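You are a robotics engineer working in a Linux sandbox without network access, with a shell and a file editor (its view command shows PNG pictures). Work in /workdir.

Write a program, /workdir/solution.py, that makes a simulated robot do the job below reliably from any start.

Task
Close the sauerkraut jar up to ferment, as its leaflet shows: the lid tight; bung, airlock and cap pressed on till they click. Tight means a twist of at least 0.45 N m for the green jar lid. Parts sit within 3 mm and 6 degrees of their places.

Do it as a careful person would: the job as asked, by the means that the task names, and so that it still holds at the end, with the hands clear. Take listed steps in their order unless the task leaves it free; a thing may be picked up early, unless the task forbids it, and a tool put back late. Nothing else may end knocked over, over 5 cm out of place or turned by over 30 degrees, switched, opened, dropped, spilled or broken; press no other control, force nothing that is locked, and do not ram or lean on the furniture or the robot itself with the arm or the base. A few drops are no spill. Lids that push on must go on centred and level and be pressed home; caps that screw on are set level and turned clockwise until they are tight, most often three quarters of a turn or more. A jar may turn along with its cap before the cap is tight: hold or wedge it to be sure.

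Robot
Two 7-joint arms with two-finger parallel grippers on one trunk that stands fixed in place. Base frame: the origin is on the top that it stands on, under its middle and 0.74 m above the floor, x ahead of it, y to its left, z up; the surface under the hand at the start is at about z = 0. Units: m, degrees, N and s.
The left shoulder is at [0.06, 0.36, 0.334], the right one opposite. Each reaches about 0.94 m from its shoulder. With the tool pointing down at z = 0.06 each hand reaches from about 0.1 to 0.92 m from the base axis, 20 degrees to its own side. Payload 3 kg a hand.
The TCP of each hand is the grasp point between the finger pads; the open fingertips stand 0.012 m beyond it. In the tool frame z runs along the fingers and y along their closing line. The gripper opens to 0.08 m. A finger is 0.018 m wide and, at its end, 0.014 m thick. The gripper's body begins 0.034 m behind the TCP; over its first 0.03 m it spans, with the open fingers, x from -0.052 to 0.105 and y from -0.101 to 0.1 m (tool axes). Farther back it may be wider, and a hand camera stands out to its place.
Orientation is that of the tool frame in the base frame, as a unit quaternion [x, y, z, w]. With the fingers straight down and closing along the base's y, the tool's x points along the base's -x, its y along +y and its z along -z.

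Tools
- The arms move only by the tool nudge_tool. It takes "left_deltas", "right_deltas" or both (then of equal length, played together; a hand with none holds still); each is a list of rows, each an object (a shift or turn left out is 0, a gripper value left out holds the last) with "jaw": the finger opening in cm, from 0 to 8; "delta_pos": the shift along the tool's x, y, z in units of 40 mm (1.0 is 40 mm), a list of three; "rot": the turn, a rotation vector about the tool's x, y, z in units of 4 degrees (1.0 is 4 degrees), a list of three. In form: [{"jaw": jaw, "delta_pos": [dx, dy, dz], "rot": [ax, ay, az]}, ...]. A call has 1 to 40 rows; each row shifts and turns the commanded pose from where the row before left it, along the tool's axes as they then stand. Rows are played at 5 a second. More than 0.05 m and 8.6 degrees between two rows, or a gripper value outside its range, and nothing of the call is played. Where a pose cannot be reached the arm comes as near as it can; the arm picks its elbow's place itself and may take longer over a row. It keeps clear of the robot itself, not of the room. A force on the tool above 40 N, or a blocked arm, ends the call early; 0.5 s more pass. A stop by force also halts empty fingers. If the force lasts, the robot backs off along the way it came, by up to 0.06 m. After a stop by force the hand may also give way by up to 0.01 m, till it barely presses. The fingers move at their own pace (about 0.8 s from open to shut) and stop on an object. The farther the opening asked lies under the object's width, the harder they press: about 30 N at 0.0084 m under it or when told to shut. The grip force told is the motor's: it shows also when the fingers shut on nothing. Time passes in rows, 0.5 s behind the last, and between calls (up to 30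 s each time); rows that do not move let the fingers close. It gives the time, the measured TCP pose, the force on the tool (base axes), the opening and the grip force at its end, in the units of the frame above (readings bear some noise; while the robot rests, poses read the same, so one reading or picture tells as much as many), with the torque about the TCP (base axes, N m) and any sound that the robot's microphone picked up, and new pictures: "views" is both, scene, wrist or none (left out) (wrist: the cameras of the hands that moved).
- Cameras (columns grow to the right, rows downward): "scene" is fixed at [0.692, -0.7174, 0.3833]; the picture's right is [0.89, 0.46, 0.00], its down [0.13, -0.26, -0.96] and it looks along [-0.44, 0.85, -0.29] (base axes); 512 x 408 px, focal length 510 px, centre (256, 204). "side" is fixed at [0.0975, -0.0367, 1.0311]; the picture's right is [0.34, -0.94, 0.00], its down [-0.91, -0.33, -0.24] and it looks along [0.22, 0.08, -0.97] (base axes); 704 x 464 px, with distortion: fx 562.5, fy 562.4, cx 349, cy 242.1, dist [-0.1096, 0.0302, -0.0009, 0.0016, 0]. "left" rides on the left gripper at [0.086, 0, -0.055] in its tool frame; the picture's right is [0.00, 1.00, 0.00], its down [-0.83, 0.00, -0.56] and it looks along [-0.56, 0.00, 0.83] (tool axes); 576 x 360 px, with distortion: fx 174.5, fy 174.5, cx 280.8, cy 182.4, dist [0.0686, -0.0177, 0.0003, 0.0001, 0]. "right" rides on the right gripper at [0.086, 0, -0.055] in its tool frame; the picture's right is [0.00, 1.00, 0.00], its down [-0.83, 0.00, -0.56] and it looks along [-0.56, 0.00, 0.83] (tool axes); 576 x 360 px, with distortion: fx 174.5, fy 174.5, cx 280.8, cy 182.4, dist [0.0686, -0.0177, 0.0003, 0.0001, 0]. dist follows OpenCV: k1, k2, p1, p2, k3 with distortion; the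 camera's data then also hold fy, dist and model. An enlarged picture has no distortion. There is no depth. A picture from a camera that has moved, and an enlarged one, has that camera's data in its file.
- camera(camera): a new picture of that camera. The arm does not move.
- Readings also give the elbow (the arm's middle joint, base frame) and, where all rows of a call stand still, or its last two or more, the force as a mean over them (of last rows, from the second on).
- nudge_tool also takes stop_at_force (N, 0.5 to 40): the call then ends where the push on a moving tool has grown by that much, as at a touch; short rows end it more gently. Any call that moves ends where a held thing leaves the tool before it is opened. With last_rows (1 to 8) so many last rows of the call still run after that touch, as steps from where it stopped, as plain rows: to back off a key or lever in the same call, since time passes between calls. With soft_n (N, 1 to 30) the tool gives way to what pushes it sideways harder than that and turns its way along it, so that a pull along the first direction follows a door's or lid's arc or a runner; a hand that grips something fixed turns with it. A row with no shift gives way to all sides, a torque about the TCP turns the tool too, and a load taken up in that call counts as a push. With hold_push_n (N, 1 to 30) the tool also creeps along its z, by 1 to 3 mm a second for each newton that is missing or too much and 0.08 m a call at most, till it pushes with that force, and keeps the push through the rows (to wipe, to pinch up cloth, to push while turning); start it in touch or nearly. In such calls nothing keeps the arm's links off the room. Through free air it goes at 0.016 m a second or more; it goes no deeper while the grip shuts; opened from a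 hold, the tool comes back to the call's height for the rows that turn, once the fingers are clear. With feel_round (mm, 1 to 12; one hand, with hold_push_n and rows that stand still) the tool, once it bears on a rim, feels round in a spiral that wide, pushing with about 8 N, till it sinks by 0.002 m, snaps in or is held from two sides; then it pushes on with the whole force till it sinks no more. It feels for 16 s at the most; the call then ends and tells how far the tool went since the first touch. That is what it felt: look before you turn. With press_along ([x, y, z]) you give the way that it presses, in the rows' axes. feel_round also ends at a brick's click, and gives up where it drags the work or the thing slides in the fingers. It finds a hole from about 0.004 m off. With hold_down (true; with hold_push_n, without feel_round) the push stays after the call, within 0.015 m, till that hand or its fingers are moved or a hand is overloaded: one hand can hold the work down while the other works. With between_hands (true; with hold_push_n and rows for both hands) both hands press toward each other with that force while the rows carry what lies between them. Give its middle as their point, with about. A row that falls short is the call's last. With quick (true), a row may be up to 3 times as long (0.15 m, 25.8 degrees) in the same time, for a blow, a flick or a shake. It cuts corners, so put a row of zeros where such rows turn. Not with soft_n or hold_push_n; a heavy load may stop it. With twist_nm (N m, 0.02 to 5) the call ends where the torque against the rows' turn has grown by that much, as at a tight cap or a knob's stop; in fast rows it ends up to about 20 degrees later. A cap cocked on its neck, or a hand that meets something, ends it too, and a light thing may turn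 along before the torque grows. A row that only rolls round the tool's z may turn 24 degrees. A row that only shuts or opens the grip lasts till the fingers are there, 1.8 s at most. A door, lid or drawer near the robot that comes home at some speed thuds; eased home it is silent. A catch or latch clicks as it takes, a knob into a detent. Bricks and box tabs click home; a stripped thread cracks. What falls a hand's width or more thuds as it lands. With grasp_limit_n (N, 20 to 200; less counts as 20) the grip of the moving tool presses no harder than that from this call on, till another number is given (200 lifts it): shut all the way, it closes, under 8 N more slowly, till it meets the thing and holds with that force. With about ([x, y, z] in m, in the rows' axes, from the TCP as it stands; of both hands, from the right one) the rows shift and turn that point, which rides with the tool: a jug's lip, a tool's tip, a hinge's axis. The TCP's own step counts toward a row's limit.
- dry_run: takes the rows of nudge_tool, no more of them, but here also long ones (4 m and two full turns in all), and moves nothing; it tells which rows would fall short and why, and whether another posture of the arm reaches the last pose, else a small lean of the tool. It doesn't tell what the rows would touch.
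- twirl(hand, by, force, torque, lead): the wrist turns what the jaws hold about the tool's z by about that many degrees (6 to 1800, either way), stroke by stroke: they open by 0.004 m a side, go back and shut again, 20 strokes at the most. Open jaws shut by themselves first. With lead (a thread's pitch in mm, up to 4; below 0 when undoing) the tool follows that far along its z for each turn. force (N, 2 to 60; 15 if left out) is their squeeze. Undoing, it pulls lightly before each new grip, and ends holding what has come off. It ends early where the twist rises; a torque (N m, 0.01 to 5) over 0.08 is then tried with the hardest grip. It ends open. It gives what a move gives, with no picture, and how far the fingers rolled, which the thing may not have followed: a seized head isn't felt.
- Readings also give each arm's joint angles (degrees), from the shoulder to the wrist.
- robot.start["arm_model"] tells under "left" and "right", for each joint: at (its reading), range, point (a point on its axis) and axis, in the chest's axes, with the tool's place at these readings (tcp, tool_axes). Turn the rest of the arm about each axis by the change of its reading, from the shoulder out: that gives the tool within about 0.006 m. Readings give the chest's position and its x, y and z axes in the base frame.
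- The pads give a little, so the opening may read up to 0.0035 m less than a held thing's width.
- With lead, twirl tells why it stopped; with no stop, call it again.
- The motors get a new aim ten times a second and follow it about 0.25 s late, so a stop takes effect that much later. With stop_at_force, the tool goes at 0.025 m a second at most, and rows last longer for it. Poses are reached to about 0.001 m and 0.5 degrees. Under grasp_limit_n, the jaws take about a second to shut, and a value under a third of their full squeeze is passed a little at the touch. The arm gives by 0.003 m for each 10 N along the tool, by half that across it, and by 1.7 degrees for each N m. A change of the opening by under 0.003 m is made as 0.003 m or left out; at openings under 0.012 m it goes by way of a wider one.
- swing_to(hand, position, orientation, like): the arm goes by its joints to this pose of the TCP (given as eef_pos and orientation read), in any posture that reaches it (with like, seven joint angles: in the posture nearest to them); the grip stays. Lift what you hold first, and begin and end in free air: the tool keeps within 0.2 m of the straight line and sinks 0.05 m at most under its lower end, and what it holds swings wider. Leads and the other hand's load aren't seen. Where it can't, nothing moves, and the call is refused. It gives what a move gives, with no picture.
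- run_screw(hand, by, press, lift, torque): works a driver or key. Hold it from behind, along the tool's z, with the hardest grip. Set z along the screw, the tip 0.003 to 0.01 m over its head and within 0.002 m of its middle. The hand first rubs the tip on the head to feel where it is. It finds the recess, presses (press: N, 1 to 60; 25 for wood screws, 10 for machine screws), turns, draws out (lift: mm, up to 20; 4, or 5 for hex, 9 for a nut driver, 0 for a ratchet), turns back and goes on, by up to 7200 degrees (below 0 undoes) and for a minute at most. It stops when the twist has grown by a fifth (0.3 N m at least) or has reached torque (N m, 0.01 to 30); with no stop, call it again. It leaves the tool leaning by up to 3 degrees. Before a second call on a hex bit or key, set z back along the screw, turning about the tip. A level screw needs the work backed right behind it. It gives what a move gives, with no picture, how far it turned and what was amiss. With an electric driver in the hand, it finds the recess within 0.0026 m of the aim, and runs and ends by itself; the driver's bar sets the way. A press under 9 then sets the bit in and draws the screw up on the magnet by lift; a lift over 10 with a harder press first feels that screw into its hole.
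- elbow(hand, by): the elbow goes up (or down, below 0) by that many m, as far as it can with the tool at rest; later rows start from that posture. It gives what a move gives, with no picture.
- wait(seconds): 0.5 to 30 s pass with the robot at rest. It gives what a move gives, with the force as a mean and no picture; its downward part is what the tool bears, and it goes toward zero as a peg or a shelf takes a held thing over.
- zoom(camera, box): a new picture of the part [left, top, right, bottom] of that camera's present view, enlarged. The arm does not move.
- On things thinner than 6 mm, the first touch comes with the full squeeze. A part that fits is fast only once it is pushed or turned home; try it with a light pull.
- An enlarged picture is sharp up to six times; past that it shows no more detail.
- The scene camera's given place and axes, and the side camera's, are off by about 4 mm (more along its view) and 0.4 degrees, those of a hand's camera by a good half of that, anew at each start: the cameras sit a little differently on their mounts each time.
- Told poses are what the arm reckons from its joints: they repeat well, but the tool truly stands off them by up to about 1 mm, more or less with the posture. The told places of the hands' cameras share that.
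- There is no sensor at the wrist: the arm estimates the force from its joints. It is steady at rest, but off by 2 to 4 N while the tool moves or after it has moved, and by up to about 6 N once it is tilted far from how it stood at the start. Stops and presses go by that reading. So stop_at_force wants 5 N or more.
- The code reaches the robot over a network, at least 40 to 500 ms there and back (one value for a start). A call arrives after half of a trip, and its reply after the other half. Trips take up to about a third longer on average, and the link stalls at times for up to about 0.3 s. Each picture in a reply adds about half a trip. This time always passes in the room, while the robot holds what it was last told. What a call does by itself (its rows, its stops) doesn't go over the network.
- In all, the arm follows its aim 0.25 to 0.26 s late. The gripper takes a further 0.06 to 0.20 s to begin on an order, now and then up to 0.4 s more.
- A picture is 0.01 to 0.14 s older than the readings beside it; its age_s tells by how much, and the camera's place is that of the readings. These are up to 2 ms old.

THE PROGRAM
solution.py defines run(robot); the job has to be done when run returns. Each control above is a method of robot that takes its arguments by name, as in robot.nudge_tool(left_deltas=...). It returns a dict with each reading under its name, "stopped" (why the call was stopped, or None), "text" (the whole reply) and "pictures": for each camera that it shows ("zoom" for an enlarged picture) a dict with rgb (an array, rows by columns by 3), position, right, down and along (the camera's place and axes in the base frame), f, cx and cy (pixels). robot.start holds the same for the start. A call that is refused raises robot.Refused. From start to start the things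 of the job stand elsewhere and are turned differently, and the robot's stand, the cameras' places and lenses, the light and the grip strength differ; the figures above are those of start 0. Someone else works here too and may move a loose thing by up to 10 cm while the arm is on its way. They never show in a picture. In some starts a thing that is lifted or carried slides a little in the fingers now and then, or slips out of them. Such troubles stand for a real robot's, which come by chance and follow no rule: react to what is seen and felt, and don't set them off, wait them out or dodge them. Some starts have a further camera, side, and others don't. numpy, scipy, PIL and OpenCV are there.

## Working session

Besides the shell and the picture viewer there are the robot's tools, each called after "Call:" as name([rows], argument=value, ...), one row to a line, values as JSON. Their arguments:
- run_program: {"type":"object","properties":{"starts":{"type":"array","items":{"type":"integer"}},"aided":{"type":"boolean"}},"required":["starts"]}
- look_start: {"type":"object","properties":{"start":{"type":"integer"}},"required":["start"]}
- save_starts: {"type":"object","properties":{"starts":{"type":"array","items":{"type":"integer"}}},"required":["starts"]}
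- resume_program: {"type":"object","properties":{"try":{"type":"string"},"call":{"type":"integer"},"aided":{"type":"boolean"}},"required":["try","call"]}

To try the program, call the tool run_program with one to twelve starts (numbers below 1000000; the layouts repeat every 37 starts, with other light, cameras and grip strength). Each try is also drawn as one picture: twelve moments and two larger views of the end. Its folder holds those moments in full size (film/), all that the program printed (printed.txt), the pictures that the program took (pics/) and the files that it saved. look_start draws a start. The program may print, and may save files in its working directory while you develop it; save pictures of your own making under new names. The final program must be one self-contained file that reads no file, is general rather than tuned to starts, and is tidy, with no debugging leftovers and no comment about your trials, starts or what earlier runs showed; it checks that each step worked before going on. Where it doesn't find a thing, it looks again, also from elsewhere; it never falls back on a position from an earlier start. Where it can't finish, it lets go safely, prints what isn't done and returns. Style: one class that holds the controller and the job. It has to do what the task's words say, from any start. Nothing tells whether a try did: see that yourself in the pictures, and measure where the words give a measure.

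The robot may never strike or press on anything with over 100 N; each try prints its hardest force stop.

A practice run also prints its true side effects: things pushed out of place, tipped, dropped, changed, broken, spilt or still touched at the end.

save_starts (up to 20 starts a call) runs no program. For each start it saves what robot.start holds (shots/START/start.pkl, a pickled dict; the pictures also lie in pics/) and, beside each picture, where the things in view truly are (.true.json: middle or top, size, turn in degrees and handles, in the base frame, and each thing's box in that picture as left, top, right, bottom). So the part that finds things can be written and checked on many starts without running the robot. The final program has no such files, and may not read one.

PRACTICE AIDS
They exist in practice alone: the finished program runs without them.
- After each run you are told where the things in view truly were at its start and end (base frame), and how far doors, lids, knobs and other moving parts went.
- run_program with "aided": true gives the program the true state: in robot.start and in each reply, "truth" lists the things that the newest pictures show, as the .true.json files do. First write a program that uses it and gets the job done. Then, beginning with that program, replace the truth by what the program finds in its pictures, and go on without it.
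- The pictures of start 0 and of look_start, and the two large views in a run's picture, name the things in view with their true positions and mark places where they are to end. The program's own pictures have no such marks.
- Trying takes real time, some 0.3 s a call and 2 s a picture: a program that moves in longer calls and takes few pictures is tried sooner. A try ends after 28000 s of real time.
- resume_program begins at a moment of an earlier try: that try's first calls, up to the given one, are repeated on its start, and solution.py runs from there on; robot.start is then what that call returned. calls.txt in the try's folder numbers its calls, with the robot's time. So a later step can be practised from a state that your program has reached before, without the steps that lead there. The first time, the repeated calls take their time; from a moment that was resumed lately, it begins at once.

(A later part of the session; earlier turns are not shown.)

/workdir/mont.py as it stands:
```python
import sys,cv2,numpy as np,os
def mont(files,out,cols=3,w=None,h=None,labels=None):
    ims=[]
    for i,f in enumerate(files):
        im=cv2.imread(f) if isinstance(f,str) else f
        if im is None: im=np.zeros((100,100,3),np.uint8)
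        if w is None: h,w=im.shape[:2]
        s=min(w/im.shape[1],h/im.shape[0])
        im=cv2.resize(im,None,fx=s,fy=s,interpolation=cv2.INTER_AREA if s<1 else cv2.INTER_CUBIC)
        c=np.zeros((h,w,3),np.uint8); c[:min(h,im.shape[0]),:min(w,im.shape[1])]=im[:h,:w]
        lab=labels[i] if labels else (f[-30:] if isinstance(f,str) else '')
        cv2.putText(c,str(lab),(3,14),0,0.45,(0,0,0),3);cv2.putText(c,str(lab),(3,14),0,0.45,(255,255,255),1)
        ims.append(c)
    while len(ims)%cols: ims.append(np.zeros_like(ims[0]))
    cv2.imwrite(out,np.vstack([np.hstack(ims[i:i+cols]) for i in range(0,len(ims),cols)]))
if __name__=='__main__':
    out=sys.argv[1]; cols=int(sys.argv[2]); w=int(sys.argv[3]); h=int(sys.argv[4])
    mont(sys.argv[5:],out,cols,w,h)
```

```bash
cd /workdir; cat src/d_see.py src/e_move.py src/f_find.py
```

```text
# Pictures.
def project(view, points):
    """Pixels and depths of points."""
    points = local(view.eye, points)
    depth = np.maximum(points[..., 2], 0.005)
    return points[..., :2] / depth[..., None] * view.focal + view.centre, depth


def rays(view, pixels):
    flat = (pixels - view.centre) / view.focal
    return np.insert(flat, 2, 1, -1) @ view.eye[:3, :3].T


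def on_level(view, pixels, height):
    """The points at that height that are seen at these pixels."""
    ray, eye = rays(view, pixels), view.eye[:3, 3]
    return eye + ray * (height - eye[2]) / np.minimum(ray[..., 2:], -0.05)


def sample(image, pixels):
    """An image's values at a table of pixels; zero outside it."""
    return cv2.remap(image, np.float32(pixels), None, cv2.INTER_LINEAR)


def edge_field(rgb):
    """Strength and direction of the colour edges, as a vector at twice the normal's angle."""
    smooth = cv2.GaussianBlur(rgb, (0, 0), 1.1)
    level = cv2.GaussianBlur(rgb.mean(-1), (0, 0), 6)[..., None] + 30
    gx, gy = (cv2.Sobel(smooth, -1, *order) / 8 / level for order in ((1, 0), (0, 1)))
    field = np.dstack([(gx * gx - gy * gy).sum(-1), 2 * (gx * gy).sum(-1)])
    return cv2.GaussianBlur(field, (0, 0), 0.8) / 0.015 ** 2


def edge_normals(view, points, tangents):
    """Pixels, depths and normals of edge points, and the normals at twice their angle."""
    pixels, depth = project(view, points)
    nx, ny = (unit(project(view, points + 1e-4 * tangents)[0] - pixels) @ [[0, 1], [-1, 0]]).T
    return pixels, depth, np.c_[nx, ny], np.c_[nx * nx - ny * ny, 2 * nx * ny]


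def nearest_edges(view, points, tangents, reach):
    """For points on a model's edges: the picture's edge within reach pixels across each.

    Gives the way in space in which each point is seen to be off, by how much in metres and in
    pixels, and how clear that edge is."""
    pixels, depth, normals, doubled = edge_normals(view, points, tangents)
    steps = np.arange(-reach - 1, reach + 2)
    field = sample(view.field, pixels[:, None] + steps[:, None] * normals[:, None])
    strength = np.sqrt(np.maximum((field * doubled[:, None]).sum(-1), 0))
    before, here, after = strength[:, :-2], strength[:, 1:-1], strength[:, 2:]
    clear = ((here >= before) & (here > after)) * here / (here + 1)
    best = np.arange(len(points)), (clear * np.exp(-(steps[1:-1] / reach) ** 2)).argmax(1)
    between = (after - before)[best] / np.maximum(2 * (2 * here - before - after)[best], 1e-6)
    offsets = steps[1:-1][best[1]] + np.clip(between, -0.5, 0.5)
    lean = -(normals * (pixels - view.centre)).sum(1) / view.focal
    ways = np.c_[normals, lean] @ view.eye[:3, :3].T
    return ways, offsets * depth / view.focal, offsets, clear[best]


def wire_edges(segments, count=20):
    """Points and tangents along straight edges."""
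    points = np.linspace(segments[:, 0], segments[:, 1], count + 2, axis=1)[:, 1:-1]
    return points.reshape(-1, 3), np.repeat(unit(segments[:, 1] - segments[:, 0]), count, 0)


def round_edges(shape, eye):
    """Points and tangents on the rims and flanks of a solid that are seen from eye."""
    spacing = max(shape.radius, shape.height / 2) / 12
    points, tangents = [], []
    for (r, z), (next_r, next_z) in zip(shape.profile, np.roll(shape.profile, -1, 0)):
        around = np.linspace(0, 2 * np.pi, int(2 * np.pi * r / spacing), endpoint=False)
        points.append(np.c_[r * np.cos(around), r * np.sin(around), z + 0 * around])
        tangents.append(np.c_[-np.sin(around), np.cos(around), 0 * around])
        if next_z > z:
            graze = (r + (next_r - r) / (next_z - z) * (eye[2] - z)) / (np.hypot(*eye[:2]) + 1e-9)
            for side in (1, -1) if abs(graze) < 1 else ():
                around = np.arctan2(eye[1], eye[0]) + side * np.arccos(graze)
                ends = np.outer([r, next_r], [np.cos(around), np.sin(around), 0])
                ends[:, 2] = z, next_z
                flank = wire_edges(ends[None], int(np.hypot(next_r - r, next_z - z) / spacing))
                points.append(flank[0])
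                tangents.append(flank[1])
    points, tangents = np.vstack(points), np.vstack(tangents)
    steps = np.linspace(0.15, 1, 45) ** 2 * np.hypot(2 * shape.radius, shape.height)
    sights = points[:, None] + steps[:, None] * unit(eye - points)[:, None]
    seen = distance(shape, sights).min(1) > -1.2 * CELL
    return points[seen], tangents[seen]


def pad_edges(opening):
    """The edges of the dark finger pads that a hand's own camera sees."""
    corners = np.array(PAD) / 1000 + opening / 2 * Y
    one = corners[[[0, 1], [1, 2], [0, 3], [1, 4], [2, 5]]]
    return wire_edges(np.vstack([one, one * [1, -1, 1]]), 12)


def fit_edges(view, edges, guess, middle, slack, reaches, axes=np.eye(3)):
    """Moves a model from its guessed pose till its edges lie on the picture's.

    edges(pose) gives the points and tangents that show. slack tells how far the model's middle
    may be off along the axes, and how far it may be turned about them. Gives the pose, and how
    well the picture bears out each point."""
    pose, frame = guess, np.kron(np.eye(2), axes.T)
    stiffness = frame.T @ np.diag(np.r_[slack[:3], np.radians(slack[3:])] ** -2.0) @ frame
    for reach in reaches:
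        points, tangents = edges(pose)
        if len(points) < 12:
            return pose, np.zeros(1)
        for _ in range(3):
            pivot = carry(pose, middle[None])[0]
            strayed = np.r_[pivot - carry(guess, middle[None])[0],
                            np.radians(turn_of(pose @ np.linalg.inv(guess)))]
            ways, misses, offsets, clear = nearest_edges(view, points, tangents, reach)
            rows = np.c_[ways, np.cross(points - pivot, ways)]
            pixel = np.linalg.norm(pivot - view.eye[:3, 3]) / view.focal
            step = np.zeros(6)
            for _ in range(3):
                left = (misses - rows @ step) / pixel / max(reach / 2.5, 0.8)
                weights = clear / (1 + left ** 2) ** 2 * 60 / len(points) / (pixel ** 2 + 1e-4 ** 2)
                step = np.linalg.solve(rows.T * weights @ rows + stiffness,
                                       rows.T * weights @ misses - stiffness @ strayed)
            move = (shift(pivot + step[:3]) @ turn(unit(step[3:]), np.degrees(np.linalg.norm(step[3:])))
                    @ shift(-pivot))
            pose, points, tangents = move @ pose, carry(move, points), tangents @ move[:3, :3].T
    offsets, clear = nearest_edges(view, points, tangents, 2)[2:]
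    return pose, np.minimum(clear * 2, 1) * np.exp(-(offsets / 2) ** 2)


class Fermenter:
    """The controller and the job."""

    class Trouble(Exception):
        """A step did not work."""

    def __init__(self, robot):
        self.robot = robot
        self.reading = robot.start
        self.lens = dict(robot.start['pictures'])
        self.camera = {hand: CAMERA for hand in HANDS}
        self.wood = {}
        self.poses = {}
        self.load = None
        self.unseen_height = 0.27
        self.settled = True
        self.random = np.random.default_rng(0)

    # ----- Readings and plain moves -----

    def call(self, control, **arguments):
        self.reading = getattr(self.robot, control)(**arguments)
        self.settled = control == 'wait'
        return self.reading

    def tool(self, hand):
        pose = shift(self.reading[f'{hand}_eef_pos'])
        pose[:3, :3] = Rotation.from_quat(self.reading[f'{hand}_orientation']).as_matrix()
        return pose

    def joints(self, hand):
        return np.array(self.reading[f'{hand}_joint angles'])

    def opening(self, hand):
        return self.reading[f'{hand}_opening']

    def force(self, hand):
        return np.array(self.reading[f'{hand}_ft_force'])

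    def play(self, hand, rows, **options):
        """Plays rows till their end or a stop; tells whether they were stopped."""
        for first in range(0, len(rows), 40):
            if self.call('nudge_tool', **{f'{hand}_deltas': rows[first:first + 40]},
                         **options)['stopped']:
                return True
        return False

    def rows_to(self, hand, target, step):
        way = np.linalg.inv(self.tool(hand)) @ target
        offset, rotation = way[:3, 3], turn_of(way)
        count = int(max(np.linalg.norm(offset) / step, np.linalg.norm(rotation) / 6)) + 1
        turns = Rotation.from_rotvec(np.outer(np.arange(count), rotation / count), degrees=True)
        return [{'delta_pos': (part / count / 0.04).tolist(), 'rot': (rotation / count / 4).tolist()}
                for part in turns.inv().apply(offset)]

    def glide(self, hand, target, step=0.015, **options):
        """Moves the tool along a straight line; tells whether it was stopped."""
        return self.play(hand, self.rows_to(hand, target, step), **options)

    def set_jaws(self, hand, opening):
        self.play(hand, [{'jaw': float(np.clip(opening * 100, 0, 8))}])

    # ----- Room to move in -----

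    def gap(self, points, skip=()):
        """How far points are from the table and the things on it."""
        gap = points[..., 2] - self.unseen_height
        low = points[..., 2] < 0.4
        nearest, points = gap[low], points[low]
        for name, pose in self.poses.items():
            if name not in skip:
                nearest = np.minimum(nearest, distance(SHAPES[name], local(pose, points)))
        gap[low] = nearest
        return gap

    def hand_room(self, tools, opening, skip=()):
        spheres = hand_spheres(opening)
        return (self.gap(carry(tools, spheres[:, :3]), skip) - spheres[:, 3]).min(-1)

    def arm_room(self, hand, frames):
        """How far an arm keeps from the things and from the robot itself."""
        def between(middles, radii, spheres):
            gaps = cdist(middles.reshape(-1, 3), spheres[:, :3]) - spheres[:, 3]
            return (gaps.min(1).reshape(len(middles), -1) - radii).min(1)

        middles, radii = arm_spheres(frames)
        other = OTHER[hand]
        other_frames = arm_frames(other, self.joints(other))
        other_middles, other_radii = arm_spheres(other_frames)
        tips = [carry(other_frames[0, 7], FINGER[-1:, :3] * 0)[0].tolist() + [0.04]]
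        others = np.vstack([np.c_[other_middles[0], other_radii], tips, MAST,
                            COLUMN + [*SHOULDER[other], 0]])
        limbs = slice(3, -len(PALM))
        upper_arm = middles[:, :3, None] - middles[:, None, -len(PALM):]
        return np.min([
            (self.gap(middles[:, limbs]) - radii[limbs]).min(1),
            between(middles, radii, others),
            between(middles[:, 3:], radii[3:], COLUMN + [*SHOULDER[hand], 0]),
            (np.linalg.norm(upper_arm, axis=-1) - radii[0] - radii[-len(PALM):]).min((1, 2))], 0)

    def travel_room(self, hand, joints):
        frames = arm_frames(hand, joints)
        room = np.minimum(self.arm_room(hand, frames),
                          self.hand_room(frames[:, 7], self.opening(hand)))
        if self.load and self.load.hand == hand:
            profile = SHAPES[self.load.name].profile
            rings = carry(turn(Z, np.arange(0, 360, 30)), np.insert(profile, 1, 0, 1))
            points = carry(frames[:, 7] @ self.load.pose, rings.reshape(-1, 3))
            room = np.minimum(room, self.gap(points).min(-1))
        return room

    def postures(self, hand, tracks, start=None):
        """For tracks of tool poses: the cost of the best free posture, and its first angles."""
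        last_joint = np.arange(JOINT_LOW[6] + 9, JOINT_HIGH[6] - 6, 8.0)
        joints = arm_postures(hand, tracks[:, None], last_joint[:, None])
        joints = np.moveaxis(joints, 3, 2).reshape(len(tracks), -1, tracks.shape[1], 7)
        spare = np.minimum(joints - JOINT_LOW, JOINT_HIGH - joints).min(2)
        change = np.abs(joints - joints[:, :, :1]).max((2, 3))
        easy = EASY_POSTURE - X[0] * 0 + np.eye(7)[0] * 25
        costs = ((4 / np.maximum(spare, 1e-3)).sum(-1) + (change / 40) ** 2
                 + (((joints[:, :, 0] - easy) / [120, 90, 90, 150, 110, 110, 250]) ** 2).sum(-1))
        if start is not None:
            costs += np.abs(joints[:, :, 0] - start).max(-1) / 150
        costs[~((spare.min(-1) > 3) & (change < 50))] = np.inf
        order = np.argsort(costs, 1)[:, :8]
        costs = np.take_along_axis(costs, order, 1)
        joints = np.take_along_axis(joints, order[..., None, None], 1)
        usable = np.isfinite(costs)
        if usable.any():
            room = self.arm_room(hand, arm_frames(hand, joints[usable].reshape(-1, 7)))
            room = room.reshape(-1, tracks.shape[1]).min(1)
            costs[usable] += np.where(room > 0, 0.004 / (np.abs(room) + 0.002), np.inf)
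        best = np.arange(len(tracks)), costs.argmin(1)
        return costs[best], joints[best][:, 0]

    def route(self, hand, goal):
        """Postures between which the arm can swing clear of everything, the goal last."""
        start = self.joints(hand)
        margin = min(0.014, *self.travel_room(hand, np.array([start, goal]))) - 0.002
        stops = np.linspace(start, goal, 5)
        tools = shift(np.outer([0.04, 0.1, 0.2], Z))[:, None] @ arm_frames(hand, stops)[:, 7]
        raised = arm_postures(hand, tools, stops[:, 6])
        raised = raised[np.abs(raised - stops[:, None]).max(-1) < 70]
        for spread in (8, 20, 40):
            loose = np.repeat(np.vstack([stops, raised]), 3, 0)
            nodes = np.vstack([raised, loose + self.random.normal(0, spread, loose.shape)])
            nodes = nodes[((nodes > JOINT_LOW + 4) & (nodes < JOINT_HIGH - 8)).all(1)]
            nodes = np.vstack([start, goal, nodes[self.travel_room(hand, nodes) > margin + 0.01]])
            lengths, free = cdist(nodes, nodes) + 30, set()
            for _ in range(150):
                before = dijkstra(lengths, indices=0, return_predecessors=True)[1]
                if before[1] < 0:
                    break
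                path = [1]
                while path[0]:
                    path.insert(0, before[path[0]])
                for leg in sorted(set(zip(path, path[1:])) - free):
                    ends = nodes[list(leg)]
                    steps = np.linspace(*ends, int(np.ptp(ends, axis=0).max() / 2) + 2)
                    if self.travel_room(hand, steps).min() < margin:
                        lengths[leg] = lengths[leg[::-1]] = 0
                        break
                    free.add(leg)
                else:
                    return nodes[path[1:]]
        raise self.Trouble(f'the {hand} arm has no free way')

    def swing(self, hand, goal):
        for stop in self.route(hand, goal):
            start = self.joints(hand)
            legs = int(np.abs(stop - start).max() / 70) + 1
            for joints in np.linspace(start, stop, legs + 1)[1:]:
                tool = arm_frames(hand, joints)[0, 7]
                try:
                    self.call('swing_to', hand=hand, position=tool[:3, 3].tolist(),
                              orientation=Rotation.from_matrix(tool[:3, :3]).as_quat().tolist(),
                              like=joints.tolist())
                except self.robot.Refused as refusal:
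                    raise self.Trouble(f'the {hand} arm did not swing: {refusal}')
                if self.reading['stopped']:
                    raise self.Trouble(self.reading['stopped'])

    def park(self, hand):
        if np.abs(self.joints(hand) - PARKED).max() > 10:
            self.swing(hand, PARKED)

    # ----- Pictures -----

    def eye(self, hand):
        return self.tool(hand) @ self.camera[hand]

    def picture(self, hand, middle, radius):
        """An enlarged picture of what lies within radius of a point."""
        if not self.settled:
            self.call('wait', seconds=0.5)
        lens, eye = self.lens[hand], self.eye(hand)
        size = np.array(lens['rgb'].shape[1::-1])
        points = local(eye, middle) + radius * np.array([X, -X, Y, -Y, Z, -Z])
        rays = np.clip(points[:, :2] / np.maximum(points[:, 2:], 0.01), -1.5, 1.5)
        bend = np.polyval([*lens['dist'][1::-1], 1], np.minimum((rays ** 2).sum(1), 2))
        pixels = np.clip(lens['f'] * rays * bend[:, None] + [lens['cx'], lens['cy']], 0, size)
        half = size / 2 * np.clip((np.ptp(pixels, axis=0) / size).max(), 1 / 6, 1)
        centre = np.clip((pixels.min(0) + pixels.max(0)) / 2, half, size - half)
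        box = [int(round(value)) for value in (*(centre - half), *(centre + half))]
        shot = self.robot.zoom(camera=hand, box=box)['pictures']['zoom']
        return self.view(hand, shot)

    def stand_back(self, hands, middle, span, heights=(55, 70, 85), headings=None, skip=()):
        """Brings a camera to where it has a free view of a point from about this far."""
        headings = np.arange(0, 360, 20) if headings is None else headings
        heading, height, slant, far = grid(headings, heights, (5, 22, 38), (1, 1.3))
        sights = shift(middle) @ turn(Z, heading) @ turn(Y, height - 90) @ shift(np.outer(far * span, Z))
        tools = sights @ POINTING_DOWN @ turn(Y, slant) @ shift(-CAMERA[:3, 3])
        line = middle + np.linspace(0.1, 0.8, 12)[:, None] * (sights[:, None, :3, 3] - middle)
        hidden = np.clip(1 - self.gap(line, skip).min(1) / 0.02, 0, 3)
        choices = []
        for hand in hands:
            free = np.flatnonzero(self.hand_room(tools, self.opening(hand)) > 0.02)
            if len(free):
                costs, joints = self.postures(hand, tools[free, None], self.joints(hand))
                costs += 2 * hidden[free] + far[free]
                choices.append((costs.min(), hand, joints[costs.argmin()]))
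        cost, hand, joints = min(choices, key=lambda choice: choice[0], default=(np.inf, 0, 0))
        if not np.isfinite(cost):
            raise self.Trouble('no camera can be brought into view')
        self.swing(hand, joints)
        return hand

    def view(self, hand, shot):
        rgb = np.float32(shot['rgb'])
        view = SimpleNamespace(hand=hand, eye=self.eye(hand), focal=shot['f'], rgb=rgb,
                               centre=np.array([shot['cx'], shot['cy']]), field=edge_field(rgb),
                               free=np.ones(rgb.shape[:2], np.float32))
        view.free[:3] = view.free[-3:] = view.free[:, :3] = view.free[:, -3:] = 0
        for box in BLINDS:
            corners = np.transpose(grid(*box)) / 1000 + self.opening(hand) / 2 * Y
            for side in (1, -1):
                pixels = project(view, carry(self.tool(hand), corners * [1, side, 1]))[0]
                cv2.fillConvexPoly(view.free, cv2.convexHull(np.int32(pixels)), 0)
        return view

    def edges(self, view, name, pose):
        """The points and tangents of a thing's edges that would show at that pose."""
        shape, eye = SHAPES[name], view.eye[:3, 3]
        if shape.table is None:
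            points, tangents = wire_edges(np.stack([shape.face, np.roll(shape.face, 1, 0)], 1), 40)
        else:
            points, tangents = round_edges(shape, local(pose, eye))
        points, tangents = carry(pose, points), tangents @ pose[:3, :3].T
        sights = points[:, None] + np.arange(0.004, 0.16, 0.004)[:, None] * unit(eye - points)[:, None]
        seen = sample(view.free, project(view, points)[0][None])[0] > 0.99
        for other, place in self.placed().items():
            if other != name and seen.any() and SHAPES[other].table is not None:
                seen[seen] = distance(SHAPES[other], local(place, sights[seen])).min(1) > -0.0005
        return points[seen], tangents[seen]

    def placed(self):
        """The poses of all things, the one in the hand included."""
        if not self.load:
            return self.poses
        return {**self.poses, self.load.name: self.tool(self.load.hand) @ self.load.pose}
```

```bash
cd /workdir; cat vis.py t8.py t9.py dev/collect.py fake.py show.py; ls runs shots; ls runs/014_start2
```

```text
import glob,pickle,sys,time
exec(''.join(open('/workdir/src/'+f).read() for f in('a_head.py','b_arm.py','c_shapes.py','d_see.py','e_move.py','f_find.py')))
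sys.path.insert(0,'/workdir')
from mont import mont
np.set_printoptions(precision=2,suppress=True,linewidth=170)
NAMES={'jar':'sauerkraut jar','guard':'cabbage guard','weight':'stoneware weight','seal':'jar seal','lid':'green jar lid','bung':'rubber bung','body':'airlock body','bell':'airlock bell','cap':'airlock cap','large board':'jar parts board','small board':'airlock board','leaflet':'fermenting jar leaflet'}
class Off(Fermenter):
    def __init__(s):
        Fermenter.__init__(s,SimpleNamespace(start={'pictures':{}})); s.unseen_height=0
    def tool(s,h): return s.d['tool']
    def opening(s,h): return s.d['opening']
    def joints(s,h): return s.d['joints'][h]
    def open(s,f):
        s.d=pickle.load(open(f,'rb')); return s.view(s.d['hand'],s.d)
def draw(view,pts,sup=None,im=None,z=1):
    im=cv2.resize(np.uint8(view.rgb[:,:,::-1]),None,fx=z,fy=z,interpolation=cv2.INTER_CUBIC) if im is None else im
    for i,p in enumerate(project(view,pts)[0]):
        c=(255,0,255) if sup is None or len(sup)!=len(pts) else ((0,255,0) if sup[i]>0.5 else (255,0,0))
        cv2.circle(im,tuple(np.int32(np.clip((p+0.5)*z-0.5,-9999,9999)*16)),16,c,-1,cv2.LINE_AA,4)
    return im
def truth_poses(d,name):
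    t=d['truth'].get(NAMES[name]); sh=SHAPES[name]; c=np.array(t['centre'])
    heads=[0] if t['tilt'] in(0,180) else np.arange(0,360,15 if t['tilt']>45 else 45)
    return [shift(c)@turn(Z,a)@turn(Y,t['tilt'])@shift(-Z*sh.height/2) for a in heads]
def best_fit(o,v,name,guesses,slack=(.003,)*3+(5,5,5),reaches=(14,7,3)):
    sh=SHAPES[name]; mid=Z*sh.height/2
    R=[fit_edges(v,lambda p:o.edges(v,name,p),g,mid,np.array(slack),reaches) for g in guesses]
    return max(R,key=lambda r:(r[1]-0.4).sum())
def finger_mount(run,hand):
    f=glob.glob(run+'/v%s_fingers.pkl'%('00' if hand=='right' else '13'))[0]
    o=Off(); v=o.open(f); T=o.d['tool']; P,D=pad_edges(o.d['opening'])
    p,sup=fit_edges(v,lambda p:(carry(p,P),D@p[:3,:3].T),T,np.zeros(3),[.005]*3+[.01]*3,(24,12,6,3))
    return local(T,p[:3,3])
def crop(im,v,c,rad,z):
    p,dp=project(v,c); r=rad*v.focal/dp*z; p=p*z
    M=np.array([[200/r,0,200-p[0]*200/r],[0,200/r,200-p[1]*200/r]]); return cv2.warpAffine(im,M,(400,400),flags=cv2.INTER_AREA)
from vis import *
ims=[]
for f in sorted(glob.glob('runs/014*/*fingers.pkl')):
    o=Off(); v=o.open(f); T=o.d['tool']; P,D=pad_edges(o.d['opening'])
    ed=lambda p:(carry(p,P),D@p[:3,:3].T)
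    p,sup=fit_edges(v,ed,T,np.zeros(3),[.005]*3+[.01]*3,(24,12,6,3))
    print(f[5:],local(T,p[:3,3])*1000,sup.mean().round(2))
    ims.append(draw(v,ed(p)[0],sup))
mont(ims,'m.png',3,576,358)
from vis import *
ims=[];L=[]
for f in [f for p in sys.argv[1:] for f in sorted(glob.glob(p))]:
    o=Off(); d=pickle.load(open(f,'rb')); h=d['hand']; name=d['tag'].split('_')[1]
    o.camera[h]=shift(-(finger_mount(f.rsplit('/',1)[0],h)-[0.0012,0,-0.0012]))@CAMERA
    v=o.open(f); p,sup=best_fit(o,v,name,truth_poses(d,name)); sh=SHAPES[name]
    c=carry(p,Z[None]*sh.height/2)[0]
    print(f[5:],(c-d['truth'][NAMES[name]]['centre'])*1000,'tilt %.1f'%angle_between(p[:3,2],Z),d['truth'][NAMES[name]]['tilt'],sup.mean().round(2),len(sup))
    v.rgb=255*(v.rgb/255)**(0.5 if name=='bung' else 1)
    ims.append(crop(draw(v,o.edges(v,name,p)[0],sup,z=2),v,c,np.hypot(sh.radius,sh.height/2)*1.15,2)); L.append(f[9:-4])
mont(ims,'m.png',4,400,400,L)
import pickle,time
NAMES={'jar':'sauerkraut jar','guard':'cabbage guard','weight':'stoneware weight','seal':'jar seal','lid':'green jar lid','bung':'rubber bung','body':'airlock body','bell':'airlock bell','cap':'airlock cap','large board':'jar parts board','small board':'airlock board','leaflet':'fermenting jar leaflet'}
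class Dev(Fermenter):
    def __init__(s,robot):
        Fermenter.__init__(s,robot); s.truth={}; s.n=0; s.tag=''
        s.note(robot.start)
    def note(s,r):
        for t in r.get('truth') or []: s.truth[t['name']]=t
    def view(s,hand,shot):
        d=dict(shot); d.update(hand=hand,tool=s.tool(hand),opening=s.opening(hand),joints={h:s.joints(h) for h in HANDS},truth=dict(s.truth),tag=s.tag)
        pickle.dump(d,open('v%02d_%s.pkl'%(s.n,s.tag),'wb')); s.n+=1
def run(robot):
    s=Dev(robot)
    C=lambda n:np.array(s.truth[NAMES[n]]['centre'])
    s.park('left')
    for hand,spot,parts in(('right',[0.34,-0.16,0],['jar','bung','body','bell','cap']),('left',[0.34,0.28,0],['jar','guard','weight','seal','lid'])):
        s.unseen_height=0.27; s.poses={}
        t=time.process_time()
        s.stand_back([hand],np.array(spot,float),0.5,heights=(80,),headings=(-20,0,20))
        print(hand,'lookout',s.tool(hand)[:3,3].round(3),s.joints(hand),s.reading['clock'],time.process_time()-t)
        s.note(robot.camera(camera=hand))
        s.tag='fingers'; s.picture(hand,s.tool(hand)[:3,3],0.058)
        s.tag='wide'; s.picture(hand,np.array([0.42,spot[1],0.05]),0.36)
        s.tag='mid'; s.picture(hand,np.array(spot,float),0.2)
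        for n in parts:
            s.tag='far_'+n; s.picture(hand,C(n),SHAPES[n].radius+0.03)
        s.unseen_height=0
        for n,k in NAMES.items():
            if k in s.truth:
                t=s.truth[k]; c=np.array(t['centre'])
                s.poses[n]=shift([c[0],c[1],max(0,t['foot_top_z'][0])])@turn(Z,t['yaw']+90)
        for n in parts:
            t=time.process_time()
            try: s.stand_back([hand],C(n),0.17+SHAPES[n].radius,heights=(50,65),skip=(n,))
            except s.Trouble as e: print(n,e); continue
            print(n,s.tool(hand)[:3,3].round(3),s.joints(hand),s.reading['clock'],round(time.process_time()-t,1))
            s.tag='near_'+n; s.picture(hand,C(n),max(SHAPES[n].radius,SHAPES[n].height/2)+0.015)
        if hand=='right': s.park(hand)
import pickle,json,glob,numpy as np
class Fake:
    """kinematic stand-in for offline checks"""
    class Refused(Exception): pass
    def __init__(f,s,ns):
        f.start=pickle.load(open(f'/workdir/shots/{s}/start.pkl','rb')); f.ns=ns; T={}
        for p in glob.glob(f'/workdir/shots/{s}/pics/*.true.json'):
            for t in json.load(open(p))['things']: T[t['name']]=t
        f.start['truth']=list(T.values()); f.r=dict(f.start)
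    def swing_to(f,hand,position,orientation,like):
        f.r=dict(f.r); f.r['clock']+=0.9+abs(np.array(like)-f.r[hand+'_joint angles']).max()/38
        f.r.update({hand+'_eef_pos':position,hand+'_orientation':orientation,hand+'_joint angles':list(np.round(like,1))}); return f.r
    def wait(f,seconds): return f.r
    def camera(f,camera): return f.r
    def zoom(f,camera,box): return {'pictures':{'zoom':{'box':box}}}
import sys,glob,pickle,numpy as np
from mont import mont
fs=[f for p in sys.argv[4:] for f in sorted(glob.glob(p))]
mont([pickle.load(open(f,'rb'))['rgb'][:,:,::-1].copy() for f in fs],'m.png',int(sys.argv[1]),int(sys.argv[2]),int(sys.argv[3]),[f[9:-4] for f in fs])
runs:
003_start0
004_start0
005_start0
006_start15
007_start15
008_start15
009_start15
010_start15
011_start15
012_start15
013_start15
014_start13
014_start2
014_start21
014_start28
014_start34
014_start8

shots:
0
1
10
11
12
13
14
15
16
17
18
19
2
20
21
22
23
24
25
26
27
28
29
3
30
31
32
33
34
35
36
4
5
6
7
8
9
calls.txt
film
film.png
pics
printed.txt
solution.py
v00_fingers.pkl
v01_wide.pkl
v02_mid.pkl
v03_far_jar.pkl
v04_far_bung.pkl
v05_far_body.pkl
v06_far_bell.pkl
v07_far_cap.pkl
v08_near_jar.pkl
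v09_near_bung.pkl
v10_near_body.pkl
v11_near_bell.pkl
v12_near_cap.pkl
v13_fingers.pkl
v14_wide.pkl
v15_mid.pkl
v16_far_jar.pkl
v17_far_guard.pkl
v18_far_weight.pkl
v19_far_seal.pkl
v20_far_lid.pkl
v21_near_jar.pkl
v22_near_guard.pkl
v23_near_weight.pkl
v24_near_seal.pkl
v25_near_lid.pkl
```

View /workdir/start0/pics/000_scene.png

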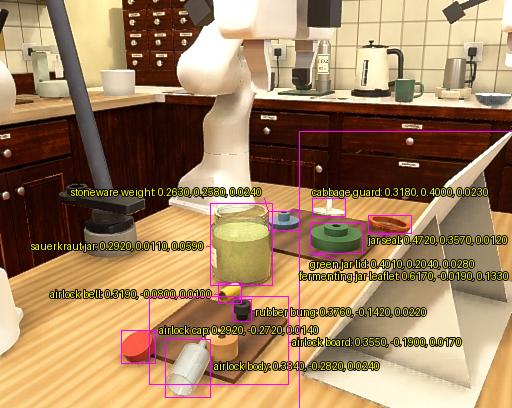

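View /workdir/start0/pics/000_side.png

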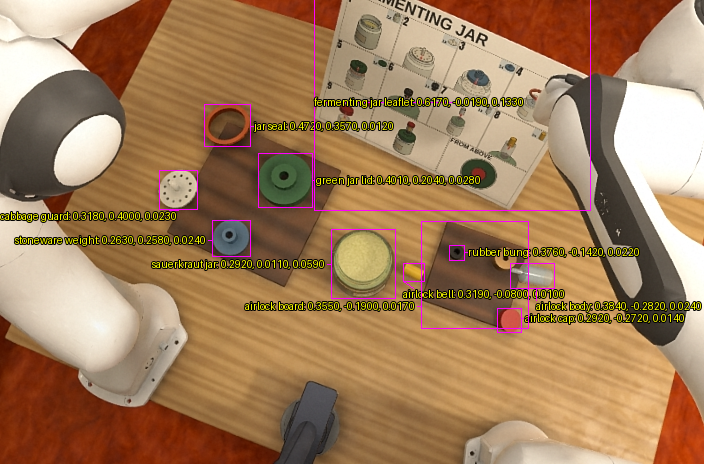

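```bash
cd /workdir; cat t1.py; python t1.py; python show.py 3 576 358 'runs/014*/v01_wide.pkl' 'runs/014*/v14_wide.pkl'
```

```text
import json,glob,pickle,numpy as np
names=['sauerkraut jar','cabbage guard','stoneware weight','jar seal','green jar lid','rubber bung','airlock body','airlock bell','airlock cap','fermenting jar leaflet']
print(names)
for s in range(37):
    T={}
    for f in glob.glob(f'shots/{s}/pics/*.true.json'):
        for th in json.load(open(f))['things']: T[th['name']]=th
    st=pickle.load(open(f'shots/{s}/start.pkl','rb'))
    print(s,' | '.join('%3d %4d %2d t%d'%(T[n]['centre'][0]*1000,T[n]['centre'][1]*1000,T[n]['centre'][2]*1000,T[n]['tilt']) if n in T else 'none' for n in names), len(st['pictures']), np.round(st['arm_model']['left']['point'][0],3), st['chest position'])
['sauerkraut jar', 'cabbage guard', 'stoneware weight', 'jar seal', 'green jar lid', 'rubber bung', 'airlock body', 'airlock bell', 'airlock cap', 'fermenting jar leaflet']
0 292   11 59 t0 | 318  400 23 t8 | 263  258 24 t0 | 472  357 12 t9 | 401  204 28 t0 | 376 -142 22 t0 | 384 -282 24 t101 | 319  -80 10 t89 | 292 -272 14 t21 | 617  -19 133 t0 4 [0.06 0.36 0.  ] [-0.0, -0.0002, 0.3342]
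1 284   55 59 t0 | 196  396 27 t0 | 227  227 24 t0 | 318  462 11 t7 | 369  242 28 t0 | 394 -231 13 t0 | 361 -117 27 t90 | 264  -99 27 t0 | 221 -205 13 t19 | 566   97 133 t0 4 [0.06 0.36 0.  ] [-0.0001, -0.0001, 0.3341]
2 249   63 59 t0 | 239  399 27 t0 | 224  225 24 t0 | 433  446 11 t8 | 352  305 28 t0 | 399  -61 13 t0 | 260  -10 18 t90 | 294 -155 27 t0 | 239 -221 16 t0 | 580   29 133 t0 4 [0.06 0.36 0.  ] [0.0, -0.0001, 0.3339]
3 411  -15 59 t0 | 384  360 25 t12 | 234  184 22 t14 | 515  379 11 t7 | 438  176 28 t0 | 292 -215 22 t0 | 292  -86 21 t75 | 316 -283 18 t0 | 401 -129 16 t0 | 622  -87 133 t0 4 [0.06 0.36 0.  ] [0.0, -0.0001, 0.3339]
4 345  -45 59 t0 | 227  281 27 t0 | 258  135 24 t0 | 406  283 15 t0 | 383  129 28 t0 | 264 -330 13 t0 | 292 -183 27 t90 | 409 -222 10 t89 | 216 -158 11 t14 | 584  -68 133 t0 4 [0.06 0.36 0.  ] [0.0, 0.0, 0.334]
5 341   25 59 t0 | 258  362 27 t0 | 242  204 24 t0 | 418  346 15 t0 | 405  168 28 t0 | 442  -97 13 t0 | 277  -90 18 t90 | 422 -288 10 t89 | 269 -237 14 t22 | 623  -27 133 t0 4 [0.06 0.36 0.  ] [0.0, 0.0001, 0.3339]
6 322   -8 59 t0 | 257  306 27 t0 | 234  183 21 t13 | 390  361 13 t10 | 430  165 28 t0 | 440 -138 22 t0 | 392 -230 27 t90 | 378 -117 27 t0 | 307 -234 15 t26 | 623   14 133 t0 4 [0.06 0.36 0.  ] [-0.0002, 0.0, 0.3342]
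7 341    4 59 t0 | 260  408 23 t8 | 256  263 24 t0 | 433  356 12 t9 | 363  181 28 t0 | 332 -125 22 t0 | 494 -169 18 t91 | 397 -148 27 t0 | 300 -274 14 t23 | 618  -71 133 t0 4 [0.06 0.36 0.  ] [0.0001, -0.0001, 0.334]
8 271   -9 59 t0 | 288  361 25 t11 | 202  169 24 t0 | 463  275 12 t9 | 327  155 28 t0 | 373 -278 12 t90 | 367 -190 27 t90 | 217  -89 10 t89 | 385 -108 12 t15 | 565   -1 133 t0 4 [0.06 0.36 0.  ] [0.0002, 0.0001, 0.3341]
9 373  171 59 t0 | 232  513 25 t12 | 272  346 24 t0 | 396  500 15 t0 | 424  326 28 t0 | 278   52 13 t0 | 381 -182 18 t90 | 441   61 10 t89 | 280  -93 16 t0 | 612   60 133 t0 4 [0.06 0.36 0.  ] [0.0001, -0.0001, 0.334]
10 302 -108 59 t0 | 274  188 27 t0 | 296  304 15 t0 | 462  195 15 t0 | 335   61 28 t0 | 348 -221 22 t0 | 373 -368 26 t89 | 430 -249 27 t0 | 297 -313 16 t0 | 590 -167 133 t0 4 [0.06 0.36 0.  ] [-0.0001, -0.0001, 0.334]
11 339  -33 59 t0 | 314  269 27 t0 | 182  184 21 t12 | 430  302 13 t10 | 389  136 28 t0 | 212 -220 22 t0 | 250  -74 18 t90 | 345 -230 27 t0 | 250 -284 16 t0 | 590  -58 133 t0 4 [0.06 0.36 0.  ] [-0.0001, -0.0001, 0.3339]
12 339   93 59 t0 | 258  445 27 t0 | 223  280 20 t11 | 467  471 12 t8 | 417  321 28 t0 | 330  -11 22 t0 | 399  -91 27 t91 | 421 -194 18 t0 | 271  -20 12 t17 | 627   33 133 t0 4 [0.06 0.36 0.  ] [0.0, -0.0001, 0.3341]
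13 324    7 59 t0 | 254  306 27 t0 | 245  188 24 t0 | 419  308 15 t0 | 351  164 28 t0 | 262 -125 11 t68 | 485  -84 18 t90 | 396 -284 18 t0 | 291 -184 16 t0 | 613   12 133 t0 4 [0.06 0.36 0.  ] [0.0, -0.0001, 0.3339]
14 332   91 59 t0 | 232  474 24 t9 | 263  308 24 t0 | 456  420 12 t9 | 373  262 28 t0 | 268  -63 22 t0 | 420 -281 18 t90 | 227    4 18 t0 | 345  -55 16 t0 | 580  117 133 t0 4 [0.06 0.36 0.  ] [-0.0002, -0.0001, 0.334]
15 347   14 59 t0 | 255  278 27 t0 | 305  163 24 t0 | 460  302 15 t0 | 430  165 28 t0 | 375 -195 22 t0 | 427  -78 18 t90 | 306  -98 18 t0 | 291 -218 16 t0 | 625   52 133 t0 4 [0.06 0.36 0.  ] [0.0001, -0.0, 0.3339]
16 321   18 59 t0 | 214  278 27 t0 | 220  167 24 t0 | 422  354 13 t10 | 379  193 28 t0 | 321 -185 22 t0 | 357 -373 18 t90 | 397 -157 18 t0 | 297 -116 14 t22 | 583   21 133 t0 4 [0.06 0.36 0.  ] [0.0, -0.0001, 0.334]
17 326   82 59 t0 | 236  407 25 t11 | 278  290 24 t0 | 424  457 15 t0 | 426  289 28 t0 | 262  -83 13 t0 | 354  -55 27 t90 | 286  -19 27 t0 | 323 -161 16 t0 | 628  211 133 t0 4 [0.06 0.36 0.  ] [-0.0001, -0.0001, 0.334]
18 239   53 59 t0 | 192  386 27 t0 | 214  223 24 t0 | 308  410 15 t0 | 360  257 28 t0 | 227 -134 22 t0 | 360 -133 27 t90 | 265  -79 27 t0 | 257 -183 16 t0 | 572   30 133 t0 4 [0.06 0.36 0.  ] [-0.0, -0.0004, 0.3342]
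19 262    2 59 t0 | 200  288 27 t0 | 185  165 24 t0 | 360  335 15 t0 | 359  169 28 t0 | 383 -144 22 t0 | 377 -339 18 t90 | 275  -84 10 t89 | 256 -197 16 t0 | 558   45 133 t0 4 [0.06 0.36 0.  ] [-0.0001, -0.0001, 0.3342]
20 352   57 59 t0 | 296  432 24 t10 | 319  229 24 t0 | 475  365 15 t0 | 430  236 28 t0 | 432 -187 22 t0 | 364 -234 24 t101 | 257  -98 10 t89 | 440  -65 12 t15 | 641   28 133 t0 4 [0.06 0.36 0.  ] [-0.0001, 0.0001, 0.334]
21 324   -2 59 t0 | 265  324 27 t0 | 248  176 22 t14 | 429  336 15 t0 | 443  173 28 t0 | 448  -64 13 t180 | 368 -293 18 t90 | 370 -176 27 t0 | 281 -119 13 t20 | 629   22 133 t0 4 [0.06 0.36 0.  ] [-0.0002, 0.0001, 0.3339]
22 396  -13 59 t0 | 238  363 25 t12 | 262  208 24 t0 | 466  338 13 t10 | 400  158 28 t0 | 352 -124 22 t0 | 432 -210 26 t90 | 324 -284 10 t89 | 301 -202 16 t0 | 609   23 133 t0 4 [0.06 0.36 0.  ] [0.0, -0.0, 0.334]
23 238    2 59 t0 | 213  358 27 t0 | 180  164 21 t13 | 379  386 12 t8 | 391  244 28 t0 | 212 -148 13 t0 | 332 -170 27 t90 | 338 -288 10 t89 | 392 -220 13 t21 | 583  -11 133 t0 4 [0.06 0.36 0.  ] [0.0002, 0.0001, 0.3338]
24 330  116 59 t0 | 258  435 27 t0 | 229  280 21 t12 | 443  454 15 t0 | 382  283 28 t0 | 384 -184 13 t0 | 367    3 25 t101 | 426  -78 27 t0 | 297 -165 16 t0 | 638    7 133 t0 4 [0.06 0.36 0.  ] [0.0002, -0.0, 0.3339]
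25 371  105 59 t0 | 272  432 27 t0 | 251  308 24 t0 | 428  412 15 t0 | 397  262 28 t0 | 445  -50 13 t0 | 466 -164 18 t90 | 344    4 27 t0 | 314  -93 16 t0 | 624   86 133 t0 4 [0.06 0.36 0.  ] [-0.0, 0.0001, 0.3341]
26 406  -17 59 t0 | 261  362 27 t0 | 284  217 24 t0 | 442  337 15 t0 | 434  194 28 t0 | 346 -169 22 t0 | 433 -267 27 t90 | 416 -138 27 t0 | 339 -261 16 t0 | 639  -37 133 t0 4 [0.06 0.36 0.  ] [-0.0002, 0.0, 0.3339]
27 302    1 59 t0 | 411  411 18 t0 | 295  221 24 t0 | 430  290 15 t0 | 430  165 28 t0 | 375 -151 22 t0 | 456 -127 21 t73 | 262 -267 18 t0 | 282 -193 16 t0 | 628   -5 133 t0 4 [0.06 0.36 0.  ] [0.0, -0.0, 0.3341]
28 274  -40 59 t0 | 227  305 27 t0 | 148  152 24 t0 | 366  311 14 t12 | 274  158 28 t0 | 347 -329 13 t0 | 316 -118 18 t90 | 346 -238 18 t0 | 162 -160 14 t22 | 527  -42 133 t0 4 [0.06 0.36 0.  ] [-0.0002, -0.0001, 0.3338]
29 349   97 59 t0 | 292  472 23 t9 | 252  349 24 t0 | 487  458 11 t8 | 425  314 28 t0 | 298  -79 22 t0 | 416 -168 26 t90 | 271   15 10 t89 | 275 -158 13 t18 | 630  172 133 t0 4 [0.06 0.36 0.  ] [-0.0, 0.0, 0.3341]
30 333   46 59 t0 | 240  314 25 t12 | 312  212 24 t0 | 499  400 11 t8 | 437  217 28 t0 | 319 -140 22 t0 | 385 -342 18 t90 | 383  -30 10 t89 | 283 -225 12 t16 | 633   53 133 t0 4 [0.06 0.36 0.  ] [-0.0001, 0.0, 0.3338]
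31 286  112 59 t0 | 238  432 27 t0 | 270  324 24 t0 | 362  462 15 t0 | 397  302 28 t0 | 320 -100 22 t0 | 309   41 18 t90 | 402 -211 10 t89 | 361  -24 13 t19 | 578   79 133 t0 4 [0.06 0.36 0.  ] [0.0, -0.0001, 0.3339]
32 322   72 59 t0 | 255  323 27 t0 | 270  221 24 t0 | 409  388 15 t0 | 395  222 28 t0 | 429 -144 13 t0 | 287 -203 27 t90 | 317  -78 27 t0 | 224 -207 16 t0 | 583    5 133 t0 4 [0.06 0.36 0.  ] [-0.0, 0.0001, 0.3339]
33 261   49 59 t0 | 231  396 27 t0 | 216  295 24 t0 | 412  413 15 t0 | 394  253 28 t0 | 316 -143 22 t0 | 397 -215 26 t90 | 215 -138 18 t0 | 376  -66 12 t15 | 584  102 133 t0 4 [0.06 0.36 0.  ] [-0.0001, 0.0001, 0.3341]
34 340  157 59 t0 | 191  465 25 t12 | 223  332 24 t0 | 404  527 11 t7 | 363  343 28 t0 | 334   26 22 t0 | 358  -52 26 t104 | 288  -50 27 t0 | 317 -130 13 t19 | 576  107 133 t0 4 [0.06 0.36 0.  ] [-0.0001, 0.0002, 0.3341]
35 390  -30 59 t0 | 274  363 27 t0 | 238  203 24 t0 | 469  322 13 t11 | 397  171 28 t0 | 268 -126 13 t0 | 341 -181 27 t90 | 378 -256 27 t0 | 283 -233 12 t18 | 631  -12 133 t0 4 [0.06 0.36 0.  ] [-0.0, -0.0002, 0.334]
36 421   48 59 t0 | 253  397 27 t0 | 228  249 21 t13 | 514  388 11 t8 | 349  230 28 t0 | 287  -46 13 t0 | 559 -228 18 t90 | 352 -157 27 t0 | 291 -220 16 t0 | 618   66 133 t0 4 [0.06 0.36 0.  ] [0.0, 0.0, 0.3339]
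```

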